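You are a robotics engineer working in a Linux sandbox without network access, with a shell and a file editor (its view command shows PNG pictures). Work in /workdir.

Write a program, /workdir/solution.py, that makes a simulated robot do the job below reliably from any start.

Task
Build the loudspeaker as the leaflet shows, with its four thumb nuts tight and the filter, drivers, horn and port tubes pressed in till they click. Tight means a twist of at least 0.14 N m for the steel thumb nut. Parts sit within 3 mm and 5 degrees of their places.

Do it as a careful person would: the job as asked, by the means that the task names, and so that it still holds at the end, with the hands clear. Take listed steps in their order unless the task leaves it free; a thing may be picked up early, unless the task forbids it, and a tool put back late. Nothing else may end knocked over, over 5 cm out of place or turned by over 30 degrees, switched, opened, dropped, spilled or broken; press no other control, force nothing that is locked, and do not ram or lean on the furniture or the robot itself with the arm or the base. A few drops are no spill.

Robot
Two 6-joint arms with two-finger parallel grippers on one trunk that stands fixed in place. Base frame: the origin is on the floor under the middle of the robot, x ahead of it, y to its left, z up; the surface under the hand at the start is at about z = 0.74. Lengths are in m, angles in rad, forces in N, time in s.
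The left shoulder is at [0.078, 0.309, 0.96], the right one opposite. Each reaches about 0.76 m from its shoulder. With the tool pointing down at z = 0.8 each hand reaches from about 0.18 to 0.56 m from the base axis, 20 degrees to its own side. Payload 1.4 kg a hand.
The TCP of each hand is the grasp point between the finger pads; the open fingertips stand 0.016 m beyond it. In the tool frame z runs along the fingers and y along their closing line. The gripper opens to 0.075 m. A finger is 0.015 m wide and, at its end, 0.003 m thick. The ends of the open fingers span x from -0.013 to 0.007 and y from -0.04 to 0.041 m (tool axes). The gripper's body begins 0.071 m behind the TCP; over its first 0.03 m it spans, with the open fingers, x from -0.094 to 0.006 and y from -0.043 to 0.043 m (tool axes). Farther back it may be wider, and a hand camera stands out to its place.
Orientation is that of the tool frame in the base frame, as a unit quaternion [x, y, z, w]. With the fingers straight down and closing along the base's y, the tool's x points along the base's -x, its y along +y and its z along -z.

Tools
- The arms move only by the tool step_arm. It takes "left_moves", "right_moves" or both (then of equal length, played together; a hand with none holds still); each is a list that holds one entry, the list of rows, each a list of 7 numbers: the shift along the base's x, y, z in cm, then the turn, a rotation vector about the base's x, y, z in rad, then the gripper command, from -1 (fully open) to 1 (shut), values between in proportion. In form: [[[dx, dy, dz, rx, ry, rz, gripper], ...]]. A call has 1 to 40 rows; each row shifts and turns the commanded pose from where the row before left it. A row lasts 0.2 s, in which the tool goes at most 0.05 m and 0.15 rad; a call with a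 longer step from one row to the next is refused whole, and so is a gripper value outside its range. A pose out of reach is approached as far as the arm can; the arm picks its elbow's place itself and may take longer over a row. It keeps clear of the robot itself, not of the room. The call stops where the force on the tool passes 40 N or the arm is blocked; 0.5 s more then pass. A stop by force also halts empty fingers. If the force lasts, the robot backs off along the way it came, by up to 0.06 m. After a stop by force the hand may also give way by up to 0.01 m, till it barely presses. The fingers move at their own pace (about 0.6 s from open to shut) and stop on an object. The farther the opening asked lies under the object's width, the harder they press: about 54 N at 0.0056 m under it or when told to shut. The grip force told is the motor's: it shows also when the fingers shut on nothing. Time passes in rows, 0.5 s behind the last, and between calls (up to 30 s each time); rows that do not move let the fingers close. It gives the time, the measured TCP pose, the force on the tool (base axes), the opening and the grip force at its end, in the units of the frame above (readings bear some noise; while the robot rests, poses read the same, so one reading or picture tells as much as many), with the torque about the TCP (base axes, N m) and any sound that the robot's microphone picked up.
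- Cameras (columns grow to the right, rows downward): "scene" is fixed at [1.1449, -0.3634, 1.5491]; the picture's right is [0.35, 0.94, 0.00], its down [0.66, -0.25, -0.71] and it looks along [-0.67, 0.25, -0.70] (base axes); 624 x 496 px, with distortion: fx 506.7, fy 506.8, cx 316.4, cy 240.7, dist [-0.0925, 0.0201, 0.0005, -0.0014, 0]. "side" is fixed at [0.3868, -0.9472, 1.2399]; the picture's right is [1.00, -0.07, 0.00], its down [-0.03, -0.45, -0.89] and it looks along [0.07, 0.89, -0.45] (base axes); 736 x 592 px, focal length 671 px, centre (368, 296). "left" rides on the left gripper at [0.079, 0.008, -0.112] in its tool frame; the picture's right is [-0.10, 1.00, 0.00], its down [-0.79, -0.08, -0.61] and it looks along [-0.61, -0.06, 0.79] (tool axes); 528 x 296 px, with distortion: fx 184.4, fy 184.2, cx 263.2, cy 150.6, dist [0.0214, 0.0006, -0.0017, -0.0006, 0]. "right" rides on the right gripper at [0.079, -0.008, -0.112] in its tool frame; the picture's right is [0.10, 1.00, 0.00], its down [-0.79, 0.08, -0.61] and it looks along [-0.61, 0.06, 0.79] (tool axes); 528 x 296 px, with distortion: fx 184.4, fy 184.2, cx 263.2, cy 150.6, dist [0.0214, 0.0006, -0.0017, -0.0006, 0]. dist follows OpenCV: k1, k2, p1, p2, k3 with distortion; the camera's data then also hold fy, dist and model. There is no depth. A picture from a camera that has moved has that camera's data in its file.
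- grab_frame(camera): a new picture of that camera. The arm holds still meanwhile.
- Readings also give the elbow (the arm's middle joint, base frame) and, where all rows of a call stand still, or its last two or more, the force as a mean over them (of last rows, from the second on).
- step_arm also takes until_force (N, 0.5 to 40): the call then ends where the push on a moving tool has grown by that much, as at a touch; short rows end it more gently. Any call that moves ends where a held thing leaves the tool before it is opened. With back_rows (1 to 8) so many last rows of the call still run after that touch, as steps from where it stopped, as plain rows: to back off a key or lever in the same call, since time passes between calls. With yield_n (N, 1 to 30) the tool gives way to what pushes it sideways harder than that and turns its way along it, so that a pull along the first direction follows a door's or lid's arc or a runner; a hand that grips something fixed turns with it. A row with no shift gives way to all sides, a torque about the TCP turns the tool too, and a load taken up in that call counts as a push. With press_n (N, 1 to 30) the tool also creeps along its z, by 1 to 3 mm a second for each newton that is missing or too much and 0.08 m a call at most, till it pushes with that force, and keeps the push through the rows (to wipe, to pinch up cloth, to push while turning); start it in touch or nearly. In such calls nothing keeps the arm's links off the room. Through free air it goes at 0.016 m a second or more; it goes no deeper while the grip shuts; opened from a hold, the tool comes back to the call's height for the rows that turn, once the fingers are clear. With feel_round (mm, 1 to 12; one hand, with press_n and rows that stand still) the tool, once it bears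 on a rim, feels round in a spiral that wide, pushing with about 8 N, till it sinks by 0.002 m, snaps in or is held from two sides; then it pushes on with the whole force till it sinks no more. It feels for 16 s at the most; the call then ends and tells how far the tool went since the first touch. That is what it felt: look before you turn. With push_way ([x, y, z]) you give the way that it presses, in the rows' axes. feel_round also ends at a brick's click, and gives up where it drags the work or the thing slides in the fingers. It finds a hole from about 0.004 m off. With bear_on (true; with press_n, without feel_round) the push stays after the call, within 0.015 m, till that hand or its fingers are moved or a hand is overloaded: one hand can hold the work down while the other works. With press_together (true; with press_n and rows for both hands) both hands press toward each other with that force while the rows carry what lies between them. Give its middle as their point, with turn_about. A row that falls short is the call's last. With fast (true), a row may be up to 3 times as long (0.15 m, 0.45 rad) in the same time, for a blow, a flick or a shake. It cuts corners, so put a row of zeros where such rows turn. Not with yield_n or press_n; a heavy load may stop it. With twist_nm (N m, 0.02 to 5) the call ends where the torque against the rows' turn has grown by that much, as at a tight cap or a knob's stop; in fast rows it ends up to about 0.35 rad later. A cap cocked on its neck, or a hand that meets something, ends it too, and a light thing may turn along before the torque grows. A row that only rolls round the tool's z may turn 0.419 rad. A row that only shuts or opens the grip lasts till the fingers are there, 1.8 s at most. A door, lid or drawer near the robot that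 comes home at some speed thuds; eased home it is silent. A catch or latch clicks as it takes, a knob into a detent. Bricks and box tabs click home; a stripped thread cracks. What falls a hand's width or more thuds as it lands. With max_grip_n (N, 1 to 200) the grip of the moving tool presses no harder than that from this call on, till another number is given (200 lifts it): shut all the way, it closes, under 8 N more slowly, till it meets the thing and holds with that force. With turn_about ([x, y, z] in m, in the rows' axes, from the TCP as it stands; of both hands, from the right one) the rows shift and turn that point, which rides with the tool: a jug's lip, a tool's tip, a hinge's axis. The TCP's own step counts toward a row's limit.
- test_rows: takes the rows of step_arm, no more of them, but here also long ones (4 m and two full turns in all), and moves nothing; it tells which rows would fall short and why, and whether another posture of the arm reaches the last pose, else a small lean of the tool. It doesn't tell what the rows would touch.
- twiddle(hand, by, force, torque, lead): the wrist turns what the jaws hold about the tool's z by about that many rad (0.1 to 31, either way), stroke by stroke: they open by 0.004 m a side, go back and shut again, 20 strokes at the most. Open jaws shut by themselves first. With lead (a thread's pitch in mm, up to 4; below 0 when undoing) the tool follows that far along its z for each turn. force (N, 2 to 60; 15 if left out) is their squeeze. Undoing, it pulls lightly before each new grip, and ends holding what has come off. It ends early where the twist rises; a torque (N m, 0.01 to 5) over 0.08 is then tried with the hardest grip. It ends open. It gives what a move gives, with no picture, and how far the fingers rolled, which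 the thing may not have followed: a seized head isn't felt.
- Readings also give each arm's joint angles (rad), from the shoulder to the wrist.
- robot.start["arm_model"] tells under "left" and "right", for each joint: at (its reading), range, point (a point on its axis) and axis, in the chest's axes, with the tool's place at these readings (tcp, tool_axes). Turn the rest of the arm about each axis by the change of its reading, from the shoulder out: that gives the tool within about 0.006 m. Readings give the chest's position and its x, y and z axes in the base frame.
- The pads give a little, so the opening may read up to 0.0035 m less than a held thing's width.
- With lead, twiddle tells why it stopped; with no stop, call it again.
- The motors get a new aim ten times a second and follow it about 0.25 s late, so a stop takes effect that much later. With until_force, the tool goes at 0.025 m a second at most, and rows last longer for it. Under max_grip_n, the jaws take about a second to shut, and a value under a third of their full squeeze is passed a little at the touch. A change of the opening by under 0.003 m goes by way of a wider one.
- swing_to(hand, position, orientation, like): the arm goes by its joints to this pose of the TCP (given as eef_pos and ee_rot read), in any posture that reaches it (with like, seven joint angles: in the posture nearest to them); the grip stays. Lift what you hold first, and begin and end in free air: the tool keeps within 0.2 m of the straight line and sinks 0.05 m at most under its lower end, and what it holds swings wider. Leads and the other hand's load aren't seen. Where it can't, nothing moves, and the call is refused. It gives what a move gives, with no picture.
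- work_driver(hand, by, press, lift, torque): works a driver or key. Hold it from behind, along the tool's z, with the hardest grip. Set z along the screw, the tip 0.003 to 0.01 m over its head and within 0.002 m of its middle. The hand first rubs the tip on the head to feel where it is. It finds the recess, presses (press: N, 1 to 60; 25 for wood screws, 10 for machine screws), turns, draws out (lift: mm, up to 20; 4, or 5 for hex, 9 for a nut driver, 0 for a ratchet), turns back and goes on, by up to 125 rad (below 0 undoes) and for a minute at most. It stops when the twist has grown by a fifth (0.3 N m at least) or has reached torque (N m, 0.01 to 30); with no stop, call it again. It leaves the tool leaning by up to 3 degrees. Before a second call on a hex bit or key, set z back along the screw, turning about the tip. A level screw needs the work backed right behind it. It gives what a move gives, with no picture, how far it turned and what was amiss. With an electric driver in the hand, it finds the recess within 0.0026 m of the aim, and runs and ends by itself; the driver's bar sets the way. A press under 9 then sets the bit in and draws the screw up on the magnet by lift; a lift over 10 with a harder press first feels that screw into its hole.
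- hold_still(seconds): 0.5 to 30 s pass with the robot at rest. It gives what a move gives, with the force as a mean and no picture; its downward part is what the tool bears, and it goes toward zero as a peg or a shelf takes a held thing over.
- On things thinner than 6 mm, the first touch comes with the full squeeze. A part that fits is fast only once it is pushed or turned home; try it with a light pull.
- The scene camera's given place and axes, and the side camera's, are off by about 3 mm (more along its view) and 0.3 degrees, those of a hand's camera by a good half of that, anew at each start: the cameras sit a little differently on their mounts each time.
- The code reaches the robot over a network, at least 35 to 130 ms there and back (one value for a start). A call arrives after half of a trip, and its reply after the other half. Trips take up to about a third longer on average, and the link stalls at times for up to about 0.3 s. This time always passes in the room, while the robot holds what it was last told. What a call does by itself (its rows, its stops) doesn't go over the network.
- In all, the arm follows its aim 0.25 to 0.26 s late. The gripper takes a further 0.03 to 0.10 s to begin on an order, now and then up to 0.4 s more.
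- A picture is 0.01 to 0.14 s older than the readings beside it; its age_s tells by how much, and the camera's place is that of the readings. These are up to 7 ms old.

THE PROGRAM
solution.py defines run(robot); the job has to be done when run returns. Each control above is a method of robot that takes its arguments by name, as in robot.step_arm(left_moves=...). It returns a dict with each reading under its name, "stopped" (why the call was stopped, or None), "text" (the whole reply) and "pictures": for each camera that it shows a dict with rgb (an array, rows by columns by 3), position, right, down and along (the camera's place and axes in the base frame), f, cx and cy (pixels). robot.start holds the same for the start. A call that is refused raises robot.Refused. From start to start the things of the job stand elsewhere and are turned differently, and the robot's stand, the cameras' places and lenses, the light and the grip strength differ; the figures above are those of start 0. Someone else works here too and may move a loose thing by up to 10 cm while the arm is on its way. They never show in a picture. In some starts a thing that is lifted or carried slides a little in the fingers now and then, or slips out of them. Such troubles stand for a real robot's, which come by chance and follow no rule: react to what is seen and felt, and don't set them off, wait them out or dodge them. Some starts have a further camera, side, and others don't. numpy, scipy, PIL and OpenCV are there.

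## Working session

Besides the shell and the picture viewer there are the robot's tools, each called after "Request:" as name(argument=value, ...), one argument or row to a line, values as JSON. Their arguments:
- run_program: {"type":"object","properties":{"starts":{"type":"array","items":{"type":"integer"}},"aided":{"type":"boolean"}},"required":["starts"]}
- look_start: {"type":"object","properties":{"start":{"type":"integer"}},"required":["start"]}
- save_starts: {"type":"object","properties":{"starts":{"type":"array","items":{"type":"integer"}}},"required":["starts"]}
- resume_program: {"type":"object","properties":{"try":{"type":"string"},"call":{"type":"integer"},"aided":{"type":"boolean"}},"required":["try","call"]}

Start 0 reads:
clock: 0.0
left_eef_pos: [0.283, 0.4336, 1.0034]
left_ee_rot: [-0.002, 1.0, 0.007, 0.002]
left_contact_force: [0.5, -0.7, -0.4]
left_moment: [-0.01, 0.0, -0.01]
left_gripper_width: 0.0751
left_grip_force: 0.0
left_joint angles: [-0.457, 0.094, 0.0, 1.634, 1.405, 1.583, -0.454]
left_elbow: [0.1007, 0.3197, 1.2232]
right_eef_pos: [0.2392, -0.4914, 0.9791]
right_ee_rot: [0.002, 1.0, -0.006, 0.0]
right_contact_force: [-0.5, 0.0, -0.1]
right_moment: [-0.01, 0.0, -0.02]
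right_gripper_width: 0.075
right_grip_force: 0.1
right_joint angles: [-0.705, 0.075, 0.0, 1.751, 1.307, 1.58, -0.702]
right_elbow: [0.0931, -0.3232, 1.225]
chest position: [0.0001, -0.0, 0.9601]
chest axes: [[1.0, 0.0, 0.0], [0.0, 1.0, 0.0], [0.0, 0.0, 1.0]]
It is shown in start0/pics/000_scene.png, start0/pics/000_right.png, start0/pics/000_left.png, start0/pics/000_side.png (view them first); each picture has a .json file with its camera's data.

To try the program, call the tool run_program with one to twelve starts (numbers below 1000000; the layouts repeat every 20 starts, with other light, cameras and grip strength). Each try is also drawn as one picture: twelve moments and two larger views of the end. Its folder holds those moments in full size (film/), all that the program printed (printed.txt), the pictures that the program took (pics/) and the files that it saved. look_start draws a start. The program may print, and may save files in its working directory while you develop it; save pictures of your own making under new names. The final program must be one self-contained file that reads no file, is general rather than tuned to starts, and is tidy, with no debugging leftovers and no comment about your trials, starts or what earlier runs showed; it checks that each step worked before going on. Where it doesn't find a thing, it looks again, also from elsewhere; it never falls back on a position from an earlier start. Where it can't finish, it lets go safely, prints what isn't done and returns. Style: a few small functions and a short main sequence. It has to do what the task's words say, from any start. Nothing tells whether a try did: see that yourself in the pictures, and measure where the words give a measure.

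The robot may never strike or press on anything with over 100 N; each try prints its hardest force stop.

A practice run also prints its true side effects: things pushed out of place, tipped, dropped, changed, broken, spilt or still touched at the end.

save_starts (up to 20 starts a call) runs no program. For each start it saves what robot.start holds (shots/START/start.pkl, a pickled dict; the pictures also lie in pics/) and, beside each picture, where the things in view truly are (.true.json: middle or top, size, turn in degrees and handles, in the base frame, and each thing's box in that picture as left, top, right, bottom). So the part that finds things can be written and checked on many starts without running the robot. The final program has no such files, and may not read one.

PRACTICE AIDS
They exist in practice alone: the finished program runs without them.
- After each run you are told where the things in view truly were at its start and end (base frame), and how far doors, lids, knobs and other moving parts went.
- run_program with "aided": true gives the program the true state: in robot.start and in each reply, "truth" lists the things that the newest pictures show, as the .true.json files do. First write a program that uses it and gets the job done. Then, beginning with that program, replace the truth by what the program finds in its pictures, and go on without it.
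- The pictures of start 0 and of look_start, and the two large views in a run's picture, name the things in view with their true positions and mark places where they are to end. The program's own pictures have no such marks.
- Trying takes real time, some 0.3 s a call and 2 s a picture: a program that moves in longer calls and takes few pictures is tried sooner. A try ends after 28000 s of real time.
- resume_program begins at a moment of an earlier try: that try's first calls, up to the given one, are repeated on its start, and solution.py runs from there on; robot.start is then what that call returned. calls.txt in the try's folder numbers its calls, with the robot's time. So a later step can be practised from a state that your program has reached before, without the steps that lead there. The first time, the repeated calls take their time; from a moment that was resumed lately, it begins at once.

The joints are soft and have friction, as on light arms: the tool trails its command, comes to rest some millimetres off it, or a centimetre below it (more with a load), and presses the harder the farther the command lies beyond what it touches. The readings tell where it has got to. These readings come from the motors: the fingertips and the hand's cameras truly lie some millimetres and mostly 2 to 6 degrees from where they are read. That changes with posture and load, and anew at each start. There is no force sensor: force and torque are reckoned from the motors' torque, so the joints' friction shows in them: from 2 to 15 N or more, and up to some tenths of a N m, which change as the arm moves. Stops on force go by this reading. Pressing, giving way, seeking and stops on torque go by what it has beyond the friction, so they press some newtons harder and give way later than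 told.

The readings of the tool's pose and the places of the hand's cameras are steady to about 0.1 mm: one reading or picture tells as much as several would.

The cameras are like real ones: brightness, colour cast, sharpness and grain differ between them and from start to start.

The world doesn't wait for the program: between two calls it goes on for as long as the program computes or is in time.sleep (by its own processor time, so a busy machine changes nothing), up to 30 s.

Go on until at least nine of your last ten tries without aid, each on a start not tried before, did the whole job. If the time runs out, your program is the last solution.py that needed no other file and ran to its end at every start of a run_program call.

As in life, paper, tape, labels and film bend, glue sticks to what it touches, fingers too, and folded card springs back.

```bash
cd /workdir; ls -laR . | head -100; nproc; free -g; python3 -V; pip list 2>/dev/null
```

```text
.:
total 16
drwxr-xr-x  4 agent agent 4096 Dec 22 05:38 .
drwxr-xr-x 22 root  root  4096 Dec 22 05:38 ..
drwxr-xr-x  2 agent agent 4096 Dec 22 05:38 pics
drwxr-xr-x  3 agent agent 4096 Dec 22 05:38 start0

./pics:
total 8
drwxr-xr-x 2 agent agent 4096 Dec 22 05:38 .
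drwxr-xr-x 4 agent agent 4096 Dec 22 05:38 ..

./start0:
total 12
drwxr-xr-x 3 agent agent 4096 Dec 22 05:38 .
drwxr-xr-x 4 agent agent 4096 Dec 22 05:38 ..
drwxr-xr-x 2 agent agent 4096 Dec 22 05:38 pics

./start0/pics:
total 1520
drwxr-xr-x 2 agent agent   4096 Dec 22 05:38 .
drwxr-xr-x 3 agent agent   4096 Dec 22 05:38 ..
-rw-r--r-- 1 agent agent    278 Jan  1  1970 000_left.json
-rw-r--r-- 1 agent agent 224559 Jan  1  1970 000_left.png
-rw-r--r-- 1 agent agent    277 Jan  1  1970 000_right.json
-rw-r--r-- 1 agent agent 222631 Jan  1  1970 000_right.png
-rw-r--r-- 1 agent agent    276 Jan  1  1970 000_scene.json
-rw-r--r-- 1 agent agent 444005 Jan  1  1970 000_scene.png
-rw-r--r-- 1 agent agent    197 Jan  1  1970 000_side.json
-rw-r--r-- 1 agent agent 633527 Jan  1  1970 000_side.png
2
               total        used        free      shared  buff/cache   available
Mem:               3           0           3           0           0           3
Swap:              0           0           0
Python 3.13.15
```

View /workdir/start0/pics/000_scene.png

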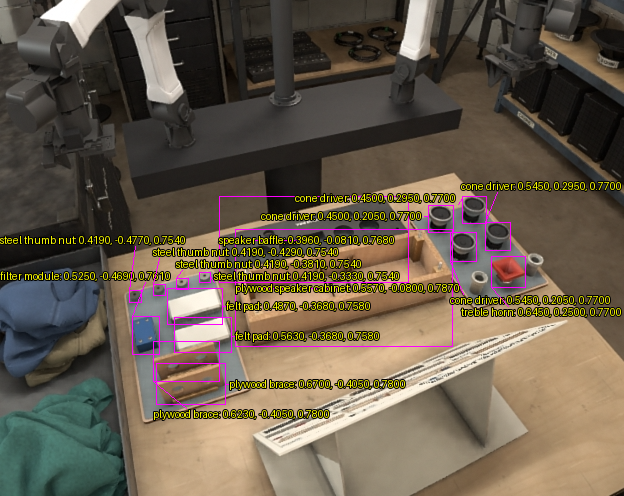

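View /workdir/start0/pics/000_side.png

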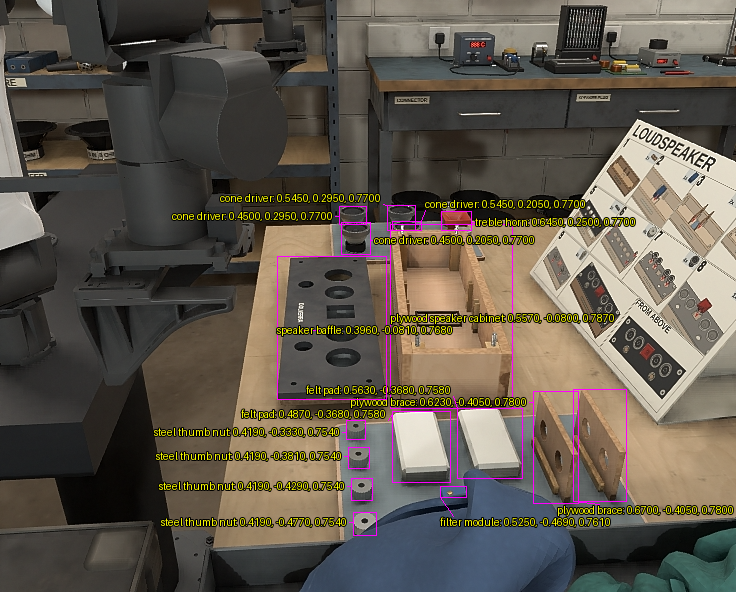

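View /workdir/start0/pics/000_left.png

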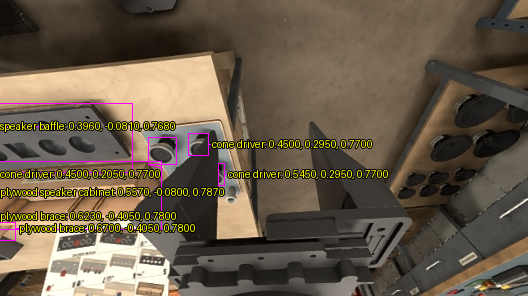

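View /workdir/start0/pics/000_right.png

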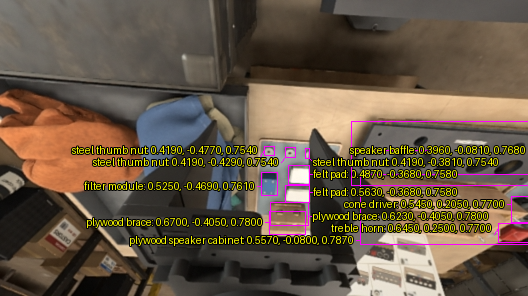

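Request:
save_starts(
  starts=[0,1,2,3,4,5,6,7,8,9,10,11,12,13,14,15,16,17,18,19],
)

```text
shots/0: start.pkl, pics/000_scene.true.json, pics/000_right.true.json, pics/000_left.true.json, pics/000_side.true.json
shots/1: start.pkl, pics/000_scene.true.json, pics/000_right.true.json, pics/000_left.true.json, pics/000_side.true.json
shots/2: start.pkl, pics/000_scene.true.json, pics/000_right.true.json, pics/000_left.true.json, pics/000_side.true.json
shots/3: start.pkl, pics/000_scene.true.json, pics/000_right.true.json, pics/000_left.true.json, pics/000_side.true.json
shots/4: start.pkl, pics/000_scene.true.json, pics/000_right.true.json, pics/000_left.true.json, pics/000_side.true.json
shots/5: start.pkl, pics/000_scene.true.json, pics/000_right.true.json, pics/000_left.true.json, pics/000_side.true.json
shots/6: start.pkl, pics/000_scene.true.json, pics/000_right.true.json, pics/000_left.true.json, pics/000_side.true.json
shots/7: start.pkl, pics/000_scene.true.json, pics/000_right.true.json, pics/000_left.true.json, pics/000_side.true.json
shots/8: start.pkl, pics/000_scene.true.json, pics/000_right.true.json, pics/000_left.true.json, pics/000_side.true.json
shots/9: start.pkl, pics/000_scene.true.json, pics/000_right.true.json, pics/000_left.true.json, pics/000_side.true.json
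shots/10: start.pkl, pics/000_scene.true.json, pics/000_right.true.json, pics/000_left.true.json, pics/000_side.true.json
shots/11: start.pkl, pics/000_scene.true.json, pics/000_right.true.json, pics/000_left.true.json, pics/000_side.true.json
shots/12: start.pkl, pics/000_scene.true.json, pics/000_right.true.json, pics/000_left.true.json, pics/000_side.true.json
shots/13: start.pkl, pics/000_scene.true.json, pics/000_right.true.json, pics/000_left.true.json, pics/000_side.true.json
shots/14: start.pkl, pics/000_scene.true.json, pics/000_right.true.json, pics/000_left.true.json, pics/000_side.true.json
shots/15: start.pkl, pics/000_scene.true.json, pics/000_right.true.json, pics/000_left.true.json, pics/000_side.true.json
shots/16: start.pkl, pics/000_scene.true.json, pics/000_right.true.json, pics/000_left.true.json, pics/000_side.true.json
shots/17: start.pkl, pics/000_scene.true.json, pics/000_right.true.json, pics/000_left.true.json, pics/000_side.true.json
shots/18: start.pkl, pics/000_scene.true.json, pics/000_right.true.json, pics/000_left.true.json, pics/000_side.true.json
shots/19: start.pkl, pics/000_scene.true.json, pics/000_right.true.json, pics/000_left.true.json, pics/000_side.true.json
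```

```bash
cd /workdir; ls shots/0 shots/0/pics; cat shots/0/pics/000_scene.true.json; echo; cat shots/0/pics/000_side.true.json; python3 -c "
import pickle
s=pickle.load(open('shots/0/start.pkl','rb'))
for k,v in s.items():
    if k=='pictures':
        for c,p in v.items():
            print(c,{a:(b if a!='rgb' else b.shape) for a,b in p.items()})
    else: print(k,':',v)
"
```

```text
shots/0:
pics
start.pkl

shots/0/pics:
000_left.json
000_left.png
000_left.true.json
000_right.json
000_right.png
000_right.true.json
000_scene.json
000_scene.png
000_scene.true.json
000_side.json
000_side.png
000_side.true.json
{"time_s": 0.0, "things": [{"name": "plywood speaker cabinet", "centre": [0.557, -0.08, 0.787], "size": [0.4, 0.13, 0.095], "yaw": -94.0, "tilt": 0, "foot_top_z": [0.74, 0.835], "box": [235, 229, 452, 346]}, {"name": "plywood brace", "centre": [0.623, -0.405, 0.78], "size": [0.105, 0.006, 0.064], "yaw": -90.0, "tilt": 0, "foot_top_z": [0.748, 0.812], "box": [153, 341, 219, 381]}, {"name": "felt pad", "centre": [0.563, -0.368, 0.758], "size": [0.1, 0.05, 0.02], "yaw": -90.0, "tilt": 0, "foot_top_z": [0.748, 0.768], "box": [174, 317, 231, 352]}, {"name": "plywood brace", "centre": [0.67, -0.405, 0.78], "size": [0.105, 0.006, 0.064], "yaw": -90.0, "tilt": 0, "foot_top_z": [0.748, 0.812], "box": [156, 363, 225, 404]}, {"name": "felt pad", "centre": [0.487, -0.368, 0.758], "size": [0.1, 0.05, 0.02], "yaw": -90.0, "tilt": 0, "foot_top_z": [0.748, 0.768], "box": [167, 288, 222, 324]}, {"name": "speaker baffle", "centre": [0.396, -0.081, 0.768], "size": [0.4, 0.13, 0.009], "yaw": -91.0, "tilt": 0, "foot_top_z": [0.764, 0.773], "box": [219, 196, 408, 282]}, {"name": "filter module", "centre": [0.525, -0.469, 0.761], "size": [0.036, 0.06, 0.026], "yaw": -90.0, "tilt": 0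, "foot_top_z": [0.748, 0.774], "box": [132, 316, 159, 354]}, {"name": "steel thumb nut", "centre": [0.419, -0.333, 0.754], "size": [0.022, 0.022, 0.013], "yaw": -90.0, "tilt": 0, "foot_top_z": [0.748, 0.761], "box": [199, 272, 210, 282]}, {"name": "steel thumb nut", "centre": [0.419, -0.381, 0.754], "size": [0.022, 0.022, 0.013], "yaw": -90.0, "tilt": 0, "foot_top_z": [0.748, 0.761], "box": [176, 278, 188, 289]}, {"name": "steel thumb nut", "centre": [0.419, -0.429, 0.754], "size": [0.022, 0.022, 0.013], "yaw": -90.0, "tilt": 0, "foot_top_z": [0.748, 0.761], "box": [153, 284, 165, 295]}, {"name": "steel thumb nut", "centre": [0.419, -0.477, 0.754], "size": [0.022, 0.022, 0.013], "yaw": -90.0, "tilt": 0, "foot_top_z": [0.748, 0.761], "box": [129, 290, 141, 302]}, {"name": "cone driver", "centre": [0.45, 0.205, 0.77], "size": [0.054, 0.054, 0.045], "yaw": -90.0, "tilt": 0, "foot_top_z": [0.748, 0.793], "box": [428, 205, 453, 232]}, {"name": "cone driver", "centre": [0.45, 0.295, 0.77], "size": [0.054, 0.054, 0.045], "yaw": -90.0, "tilt": 0, "foot_top_z": [0.748, 0.793], "box": [462, 196, 486, 223]}, {"name": "cone driver", "centre": [0.545, 0.205, 0.77], "size": [0.054, 0.054, 0.045], "yaw": -90.0, "tilt": 0, "foot_top_z": [0.748, 0.793], "box": [450, 232, 476, 261]}, {"name": "cone driver", "centre": [0.545, 0.295, 0.77], "size": [0.054, 0.054, 0.045], "yaw": -90.0, "tilt": 0, "foot_top_z": [0.748, 0.793], "box": [485, 222, 510, 250]}, {"name": "treble horn", "centre": [0.645, 0.25, 0.77], "size": [0.05, 0.05, 0.045], "yaw": -90.0, "tilt": 0, "foot_top_z": [0.748, 0.793], "box": [491, 256, 525, 287]}]}
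{"time_s": 0.0, "things": [{"name": "plywood speaker cabinet", "centre": [0.557, -0.08, 0.787], "size": [0.4, 0.13, 0.095], "yaw": -94.0, "tilt": 0, "foot_top_z": [0.74, 0.835], "box": [390, 224, 512, 408]}, {"name": "plywood brace", "centre": [0.623, -0.405, 0.78], "size": [0.105, 0.006, 0.064], "yaw": -90.0, "tilt": 0, "foot_top_z": [0.748, 0.812], "box": [533, 391, 578, 503]}, {"name": "felt pad", "centre": [0.563, -0.368, 0.758], "size": [0.1, 0.05, 0.02], "yaw": -90.0, "tilt": 0, "foot_top_z": [0.748, 0.768], "box": [457, 408, 522, 478]}, {"name": "plywood brace", "centre": [0.67, -0.405, 0.78], "size": [0.105, 0.006, 0.064], "yaw": -90.0, "tilt": 0, "foot_top_z": [0.748, 0.812], "box": [573, 389, 626, 501]}, {"name": "felt pad", "centre": [0.487, -0.368, 0.758], "size": [0.1, 0.05, 0.02], "yaw": -90.0, "tilt": 0, "foot_top_z": [0.748, 0.768], "box": [392, 411, 450, 482]}, {"name": "speaker baffle", "centre": [0.396, -0.081, 0.768], "size": [0.4, 0.13, 0.009], "yaw": -91.0, "tilt": 0, "foot_top_z": [0.764, 0.773], "box": [277, 256, 386, 399]}, {"name": "filter module", "centre": [0.525, -0.469, 0.761], "size": [0.036, 0.06, 0.026], "yaw": -90.0, "tilt": 0, "foot_top_z": [0.748, 0.774], "box": [440, 486, 466, 497]}, {"name": "steel thumb nut", "centre": [0.419, -0.333, 0.754], "size": [0.022, 0.022, 0.013], "yaw": -90.0, "tilt": 0, "foot_top_z": [0.748, 0.761], "box": [346, 420, 365, 439]}, {"name": "steel thumb nut", "centre": [0.419, -0.381, 0.754], "size": [0.022, 0.022, 0.013], "yaw": -90.0, "tilt": 0, "foot_top_z": [0.748, 0.761], "box": [348, 447, 369, 468]}, {"name": "steel thumb nut", "centre": [0.419, -0.429, 0.754], "size": [0.022, 0.022, 0.013], "yaw": -90.0, "tilt": 0, "foot_top_z": [0.748, 0.761], "box": [351, 478, 372, 500]}, {"name": "steel thumb nut",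 "centre": [0.419, -0.477, 0.754], "size": [0.022, 0.022, 0.013], "yaw": -90.0, "tilt": 0, "foot_top_z": [0.748, 0.761], "box": [353, 512, 376, 535]}, {"name": "cone driver", "centre": [0.45, 0.205, 0.77], "size": [0.054, 0.054, 0.045], "yaw": -90.0, "tilt": 0, "foot_top_z": [0.748, 0.793], "box": [341, 222, 370, 254]}, {"name": "cone driver", "centre": [0.45, 0.295, 0.77], "size": [0.054, 0.054, 0.045], "yaw": -90.0, "tilt": 0, "foot_top_z": [0.748, 0.793], "box": [339, 206, 366, 224]}, {"name": "cone driver", "centre": [0.545, 0.205, 0.77], "size": [0.054, 0.054, 0.045], "yaw": -90.0, "tilt": 0, "foot_top_z": [0.748, 0.793], "box": [392, 221, 421, 230]}, {"name": "cone driver", "centre": [0.545, 0.295, 0.77], "size": [0.054, 0.054, 0.045], "yaw": -90.0, "tilt": 0, "foot_top_z": [0.748, 0.793], "box": [387, 205, 415, 230]}, {"name": "treble horn", "centre": [0.645, 0.25, 0.77], "size": [0.05, 0.05, 0.045], "yaw": -90.0, "tilt": 0, "foot_top_z": [0.748, 0.793], "box": [441, 211, 471, 230]}]}stopped : None
text : clock: 0.0
left_eef_pos: [0.283, 0.4336, 1.0034]
left_ee_rot: [-0.002, 1.0, 0.007, 0.002]
left_contact_force: [0.5, -0.7, -0.4]
left_moment: [-0.01, 0.0, -0.01]
left_gripper_width: 0.0751
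left_grip_force: 0.0
left_joint angles: [-0.457, 0.094, 0.0, 1.634, 1.405, 1.583, -0.454]
left_elbow: [0.1007, 0.3197, 1.2232]
right_eef_pos: [0.2392, -0.4914, 0.9791]
right_ee_rot: [0.002, 1.0, -0.006, 0.0]
right_contact_force: [-0.5, 0.0, -0.1]
right_moment: [-0.01, 0.0, -0.02]
right_gripper_width: 0.075
right_grip_force: 0.1
right_joint angles: [-0.705, 0.075, 0.0, 1.751, 1.307, 1.58, -0.702]
right_elbow: [0.0931, -0.3232, 1.225]
chest position: [0.0001, -0.0, 0.9601]
chest axes: [[1.0, 0.0, 0.0], [0.0, 1.0, 0.0], [0.0, 0.0, 1.0]]
clock : 0.0
left_eef_pos : [0.283, 0.4336, 1.0034]
left_ee_rot : [-0.002, 1.0, 0.007, 0.002]
left_contact_force : [0.5, -0.7, -0.4]
left_moment : [-0.01, 0.0, -0.01]
left_gripper_width : 0.0751
left_grip_force : 0.0
left_joint angles : [-0.457, 0.094, 0.0, 1.634, 1.405, 1.583, -0.454]
left_elbow : [0.1007, 0.3197, 1.2232]
right_eef_pos : [0.2392, -0.4914, 0.9791]
right_ee_rot : [0.002, 1.0, -0.006, 0.0]
right_contact_force : [-0.5, 0.0, -0.1]
right_moment : [-0.01, 0.0, -0.02]
right_gripper_width : 0.075
right_grip_force : 0.1
right_joint angles : [-0.705, 0.075, 0.0, 1.751, 1.307, 1.58, -0.702]
right_elbow : [0.0931, -0.3232, 1.225]
chest position : [0.0001, -0.0, 0.9601]
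chest axes : [[1.0, 0.0, 0.0], [0.0, 1.0, 0.0], [0.0, 0.0, 1.0]]
scene {'position': array([ 1.1449, -0.3634,  1.5491]), 'right': array([0.3488, 0.9372, 0.    ]), 'down': array([ 0.6597, -0.2455, -0.7103]), 'along': array([-0.6657,  0.2477, -0.7039]), 'f': 506.7, 'cx': 316.4, 'cy': 240.7, 'fy': 506.8, 'dist': array([-0.0925,  0.0201,  0.0005, -0.0014,  0.    ]), 'model': 'radial', 'age_s': 0.12, 'rgb': (496, 624, 3)}
right {'position': array([ 0.1606, -0.4971,  1.0913]), 'right': array([-0.094 ,  0.9955, -0.0132]), 'down': array([0.7868, 0.0824, 0.6116]), 'along': array([ 0.6099,  0.0472, -0.791 ]), 'f': 184.4, 'cx': 263.2, 'cy': 150.6, 'fy': 184.2, 'dist': array([ 0.0214,  0.0006, -0.0017, -0.0006,  0.    ]), 'model': 'radial', 'age_s': 0.034, 'rgb': (296, 528, 3)}
left {'position': array([0.2022, 0.4392, 1.1162]), 'right': array([0.0946, 0.9955, 0.0139]), 'down': array([ 0.7846, -0.0831,  0.6144]), 'along': array([ 0.6128, -0.0473, -0.7888]), 'f': 184.4, 'cx': 263.2, 'cy': 150.6, 'fy': 184.2, 'dist': array([ 0.0214,  0.0006, -0.0017, -0.0006,  0.    ]), 'model': 'radial', 'age_s': 0.022, 'rgb': (296, 528, 3)}
side {'position': array([ 0.3868, -0.9472,  1.2399]), 'right': array([ 0.9973, -0.0733,  0.    ]), 'down': array([-0.0332, -0.452 , -0.8914]), 'along': array([ 0.0654,  0.889 , -0.4532]), 'f': 670.6, 'cx': 368.0, 'cy': 296.0, 'age_s': 0.082, 'rgb': (592, 736, 3)}
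arm_model : {'left': {'at': [-0.4578, 0.0946, 0.0, 1.63293, 1.40429, 1.58232, -0.45431], 'range': [[-2.58309, 3.01942], [-1.53589, 2.05949], [0.0, 0.0], [0.03491, 3.05433], [-1.53589, 1.53589], [0.03491, 3.10669], [-2.05949, 2.05949]], 'point': [[0.06, 0.3, -0.0409], [0.078, 0.3088, 0.0], [0.078, 0.3088, 0.0], [0.1003, 0.3198, 0.2628], [0.3258, 0.4309, 0.2839], [0.3619, 0.4487, 0.2103], [0.3266, 0.4318, 0.1746]], 'axis': [[0.0, 0.0, -1.0], [-0.4419, 0.8971, 0.0], [0.0, 0.0, 0.0], [-0.4419, 0.8971, 0.0], [-0.4419, 0.8971, 0.0], [0.897, 0.4419, 0.0099], [-0.0038, -0.0148, 0.9999]], 'slides': [False, False, False, False, False, False, False], 'tcp': [0.2831, 0.4336, 0.0434], 'tool_axes': [[-1.0, -0.0035, -0.0038], [-0.0035, 0.9999, 0.0148], [0.0038, 0.0148, -0.9999]]}, 'right': {'at': [-0.70441, 0.07575, 0.0, 1.75091, 1.3069, 1.57987, -0.70162], 'range': [[-2.58309, 3.01942], [-1.53589, 2.05949], [0.0, 0.0], [0.03491, 3.05433], [-1.53589, 1.53589], [0.03491, 3.10669], [-2.05949, 2.05949]], 'point': [[0.06, -0.3, -0.0409], [0.0753, -0.3129, 0.0], [0.0753, -0.3129, 0.0], [0.0905, -0.3259, 0.2632], [0.2827, -0.4892, 0.2593], [0.3132, -0.5152, 0.1856], [0.2831, -0.49, 0.15]], 'axis': [[0.0, 0.0, 1.0], [0.6475, 0.762, 0.0], [0.0, 0.0, 0.0], [0.6475, 0.762, 0.0], [0.6475, 0.762, 0.0], [-0.762, 0.6475, -0.0081], [0.0003, -0.0121, -0.9999]], 'slides': [False, False, False, False, False, False, False], 'tcp': [0.2392, -0.4915, 0.019], 'tool_axes': [[-1.0, 0.0027, -0.0003], [0.0027, 0.9999, -0.0121], [0.0003, -0.0121, -0.9999]]}}
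```

```bash
cd /workdir; mkdir -p v; cat > lib_dev.py <<'E'
import pickle, json, numpy as np, cv2
from PIL import Image
def load(i): return pickle.load(open(f'/workdir/shots/{i}/start.pkl','rb'))
def truth(i):
    out=[]
    import glob
    for f in sorted(glob.glob(f'/workdir/shots/{i}/pics/*.true.json')):
        for t in json.load(open(f))['things']:
            if not any(o['name']==t['name'] and o['centre']==t['centre'] for o in out): out.append(t)
    return out
def up(img,k): return cv2.resize(img,None,fx=k,fy=k,interpolation=cv2.INTER_CUBIC)
def save(n,img): Image.fromarray(img).save(f'/workdir/v/{n}.png')
E
python3 -c "
from lib_dev import *
s=load(0)
save('a',up(s['pictures']['side']['rgb'][100:440,500:736],4))
save('b',up(s['pictures']['side']['rgb'][190:560,250:650],3))
save('c',up(s['pictures']['scene']['rgb'][160:440,100:580],3))
for i in range(20):
    s=load(i); print(i,list(s['pictures']),s['left_eef_pos'],s['right_eef_pos'],s['chest position'])
    for t in sorted(truth(i),key=lambda t:t['name']): print('    ',t['name'],t['centre'],t['size'],t['yaw'],t['foot_top_z']) if i<4 else None
"
```

```text
0 ['scene', 'right', 'left', 'side'] [0.283, 0.4336, 1.0034] [0.2392, -0.4914, 0.9791] [0.0001, -0.0, 0.9601]
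     cone driver [0.45, 0.205, 0.77] [0.054, 0.054, 0.045] -90.0 [0.748, 0.793]
     cone driver [0.45, 0.295, 0.77] [0.054, 0.054, 0.045] -90.0 [0.748, 0.793]
     cone driver [0.545, 0.205, 0.77] [0.054, 0.054, 0.045] -90.0 [0.748, 0.793]
     cone driver [0.545, 0.295, 0.77] [0.054, 0.054, 0.045] -90.0 [0.748, 0.793]
     felt pad [0.563, -0.368, 0.758] [0.1, 0.05, 0.02] -90.0 [0.748, 0.768]
     felt pad [0.487, -0.368, 0.758] [0.1, 0.05, 0.02] -90.0 [0.748, 0.768]
     filter module [0.525, -0.469, 0.761] [0.036, 0.06, 0.026] -90.0 [0.748, 0.774]
     plywood brace [0.623, -0.405, 0.78] [0.105, 0.006, 0.064] -90.0 [0.748, 0.812]
     plywood brace [0.67, -0.405, 0.78] [0.105, 0.006, 0.064] -90.0 [0.748, 0.812]
     plywood speaker cabinet [0.557, -0.08, 0.787] [0.4, 0.13, 0.095] -94.0 [0.74, 0.835]
     speaker baffle [0.396, -0.081, 0.768] [0.4, 0.13, 0.009] -91.0 [0.764, 0.773]
     steel thumb nut [0.419, -0.333, 0.754] [0.022, 0.022, 0.013] -90.0 [0.748, 0.761]
     steel thumb nut [0.419, -0.381, 0.754] [0.022, 0.022, 0.013] -90.0 [0.748, 0.761]
     steel thumb nut [0.419, -0.429, 0.754] [0.022, 0.022, 0.013] -90.0 [0.748, 0.761]
     steel thumb nut [0.419, -0.477, 0.754] [0.022, 0.022, 0.013] -90.0 [0.748, 0.761]
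     treble horn [0.645, 0.25, 0.77] [0.05, 0.05, 0.045] -90.0 [0.748, 0.793]
1 ['scene', 'right', 'left', 'side'] [0.2828, 0.4303, 0.9787] [0.2377, -0.4925, 0.9795] [0.0, -0.0001, 0.9598]
     cone driver [0.472, 0.197, 0.77] [0.054, 0.054, 0.045] -90.0 [0.748, 0.793]
     cone driver [0.472, 0.287, 0.77] [0.054, 0.054, 0.045] -90.0 [0.748, 0.793]
     cone driver [0.567, 0.197, 0.77] [0.054, 0.054, 0.045] -90.0 [0.748, 0.793]
     cone driver [0.567, 0.287, 0.77] [0.054, 0.054, 0.045] -90.0 [0.748, 0.793]
     felt pad [0.563, -0.368, 0.758] [0.1, 0.05, 0.02] -90.0 [0.748, 0.768]
     felt pad [0.487, -0.368, 0.758] [0.1, 0.05, 0.02] -90.0 [0.748, 0.768]
     filter module [0.525, -0.469, 0.761] [0.036, 0.06, 0.026] -90.0 [0.748, 0.774]
     plywood brace [0.623, -0.405, 0.78] [0.105, 0.006, 0.064] -90.0 [0.748, 0.812]
     plywood brace [0.67, -0.405, 0.78] [0.105, 0.006, 0.064] -90.0 [0.748, 0.812]
     plywood speaker cabinet [0.545, -0.083, 0.787] [0.4, 0.13, 0.095] -90.0 [0.74, 0.835]
     speaker baffle [0.389, -0.074, 0.768] [0.4, 0.13, 0.009] -91.0 [0.764, 0.773]
     steel thumb nut [0.419, -0.333, 0.754] [0.022, 0.022, 0.013] -90.0 [0.748, 0.761]
     steel thumb nut [0.419, -0.381, 0.754] [0.022, 0.022, 0.013] -90.0 [0.748, 0.761]
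     steel thumb nut [0.419, -0.429, 0.754] [0.022, 0.022, 0.013] -90.0 [0.748, 0.761]
     steel thumb nut [0.419, -0.477, 0.754] [0.022, 0.022, 0.013] -90.0 [0.748, 0.761]
     treble horn [0.667, 0.242, 0.77] [0.05, 0.05, 0.045] -90.0 [0.748, 0.793]
2 ['scene', 'right', 'left', 'side'] [0.2823, 0.4336, 0.978] [0.2907, -0.1625, 0.9794] [-0.0001, 0.0002, 0.96]
     cone driver [0.45, 0.205, 0.77] [0.054, 0.054, 0.045] -90.0 [0.748, 0.793]
     cone driver [0.45, 0.295, 0.77] [0.054, 0.054, 0.045] -90.0 [0.748, 0.793]
     cone driver [0.545, 0.205, 0.77] [0.054, 0.054, 0.045] -90.0 [0.748, 0.793]
     cone driver [0.545, 0.295, 0.77] [0.054, 0.054, 0.045] -90.0 [0.748, 0.793]
     felt pad [0.563, -0.368, 0.758] [0.1, 0.05, 0.02] -90.0 [0.748, 0.768]
     felt pad [0.487, -0.368, 0.758] [0.1, 0.05, 0.02] -90.0 [0.748, 0.768]
     filter module [0.525, -0.469, 0.761] [0.036, 0.06, 0.026] -90.0 [0.748, 0.774]
     plywood brace [0.623, -0.405, 0.78] [0.105, 0.006, 0.064] -90.0 [0.748, 0.812]
     plywood brace [0.67, -0.405, 0.78] [0.105, 0.006, 0.064] -90.0 [0.748, 0.812]
     plywood speaker cabinet [0.543, -0.075, 0.787] [0.4, 0.13, 0.095] -94.0 [0.74, 0.835]
     speaker baffle [0.383, -0.08, 0.768] [0.4, 0.13, 0.009] -90.0 [0.764, 0.773]
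     steel thumb nut [0.419, -0.333, 0.754] [0.022, 0.022, 0.013] -90.0 [0.748, 0.761]
     steel thumb nut [0.419, -0.381, 0.754] [0.022, 0.022, 0.013] -90.0 [0.748, 0.761]
     steel thumb nut [0.419, -0.429, 0.754] [0.022, 0.022, 0.013] -90.0 [0.748, 0.761]
     steel thumb nut [0.419, -0.477, 0.754] [0.022, 0.022, 0.013] -90.0 [0.748, 0.761]
     treble horn [0.645, 0.25, 0.77] [0.05, 0.05, 0.045] -90.0 [0.748, 0.793]
3 ['scene', 'right', 'left', 'side'] [0.282, 0.4319, 1.002] [0.2358, -0.4893, 1.0327] [-0.0001, 0.0001, 0.9599]
     cone driver [0.447, 0.199, 0.77] [0.054, 0.054, 0.045] -89.0 [0.748, 0.793]
     cone driver [0.446, 0.289, 0.77] [0.054, 0.054, 0.045] -89.0 [0.748, 0.793]
     cone driver [0.542, 0.2, 0.77] [0.054, 0.054, 0.045] -89.0 [0.748, 0.793]
     cone driver [0.541, 0.29, 0.77] [0.054, 0.054, 0.045] -89.0 [0.748, 0.793]
     felt pad [0.563, -0.368, 0.758] [0.1, 0.05, 0.02] -90.0 [0.748, 0.768]
     felt pad [0.487, -0.368, 0.758] [0.1, 0.05, 0.02] -90.0 [0.748, 0.768]
     filter module [0.525, -0.469, 0.761] [0.036, 0.06, 0.026] -90.0 [0.748, 0.774]
     plywood brace [0.623, -0.405, 0.78] [0.105, 0.006, 0.064] -90.0 [0.748, 0.812]
     plywood brace [0.67, -0.405, 0.78] [0.105, 0.006, 0.064] -90.0 [0.748, 0.812]
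     plywood speaker cabinet [0.544, -0.078, 0.787] [0.4, 0.13, 0.095] -93.0 [0.74, 0.835]
     speaker baffle [0.383, -0.08, 0.768] [0.4, 0.13, 0.009] -90.0 [0.764, 0.773]
     steel thumb nut [0.419, -0.333, 0.754] [0.022, 0.022, 0.013] -90.0 [0.748, 0.761]
     steel thumb nut [0.419, -0.381, 0.754] [0.022, 0.022, 0.013] -90.0 [0.748, 0.761]
     steel thumb nut [0.419, -0.429, 0.754] [0.022, 0.022, 0.013] -90.0 [0.748, 0.761]
     steel thumb nut [0.419, -0.477, 0.754] [0.022, 0.022, 0.013] -90.0 [0.748, 0.761]
     treble horn [0.642, 0.246, 0.77] [0.05, 0.05, 0.045] -89.0 [0.748, 0.793]
4 ['scene', 'right', 'left', 'side'] [0.2816, 0.4346, 0.9781] [0.3412, -0.199, 0.9795] [-0.0001, -0.0001, 0.9599]
5 ['scene', 'right', 'left', 'side'] [0.2818, 0.4327, 0.9772] [0.294, -0.1586, 0.9799] [0.0001, 0.0, 0.9602]
6 ['scene', 'right', 'left', 'side'] [0.2817, 0.4347, 1.0141] [0.2389, -0.489, 0.9785] [-0.0, -0.0, 0.96]
7 ['scene', 'right', 'left', 'side'] [0.2839, 0.4342, 0.978] [0.2982, -0.1486, 0.9793] [0.0, -0.0, 0.9599]
8 ['scene', 'right', 'left', 'side'] [0.2822, 0.4342, 1.0219] [0.2391, -0.4892, 1.0045] [0.0, 0.0001, 0.96]
9 ['scene', 'right', 'left', 'side'] [0.2805, 0.4315, 0.9782] [0.2368, -0.4887, 1.0147] [0.0, -0.0, 0.9601]
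10 ['scene', 'right', 'left', 'side'] [0.2845, 0.4343, 0.9781] [0.2381, -0.4922, 0.9782] [0.0001, -0.0001, 0.96]
11 ['scene', 'right', 'left', 'side'] [0.2818, 0.4334, 0.9782] [0.2908, -0.165, 0.9802] [0.0002, -0.0001, 0.9601]
12 ['scene', 'right', 'left', 'side'] [0.2826, 0.4305, 0.9783] [0.2966, -0.1519, 1.0243] [0.0001, 0.0003, 0.9601]
13 ['scene', 'right', 'left', 'side'] [0.2816, 0.4332, 0.9758] [0.2962, -0.1537, 0.9795] [0.0, 0.0, 0.96]
14 ['scene', 'right', 'left', 'side'] [0.2808, 0.4317, 0.9786] [0.2923, -0.1613, 0.9799] [0.0, -0.0002, 0.96]
15 ['scene', 'right', 'left', 'side'] [0.2831, 0.4354, 0.9784] [0.237, -0.4874, 1.0046] [-0.0001, -0.0001, 0.96]
16 ['scene', 'right', 'left', 'side'] [0.2844, 0.4311, 0.9778] [0.2385, -0.4934, 0.9788] [-0.0001, -0.0001, 0.96]
17 ['scene', 'right', 'left', 'side'] [0.2824, 0.4338, 1.0129] [0.2924, -0.1616, 0.9798] [-0.0004, 0.0001, 0.9602]
18 ['scene', 'right', 'left', 'side'] [0.2831, 0.432, 0.9771] [0.238, -0.4897, 1.0307] [-0.0001, 0.0002, 0.96]
19 ['scene', 'right', 'left', 'side'] [0.2803, 0.4334, 0.9799] [0.2975, -0.1508, 1.0092] [0.0, 0.0002, 0.9598]
```

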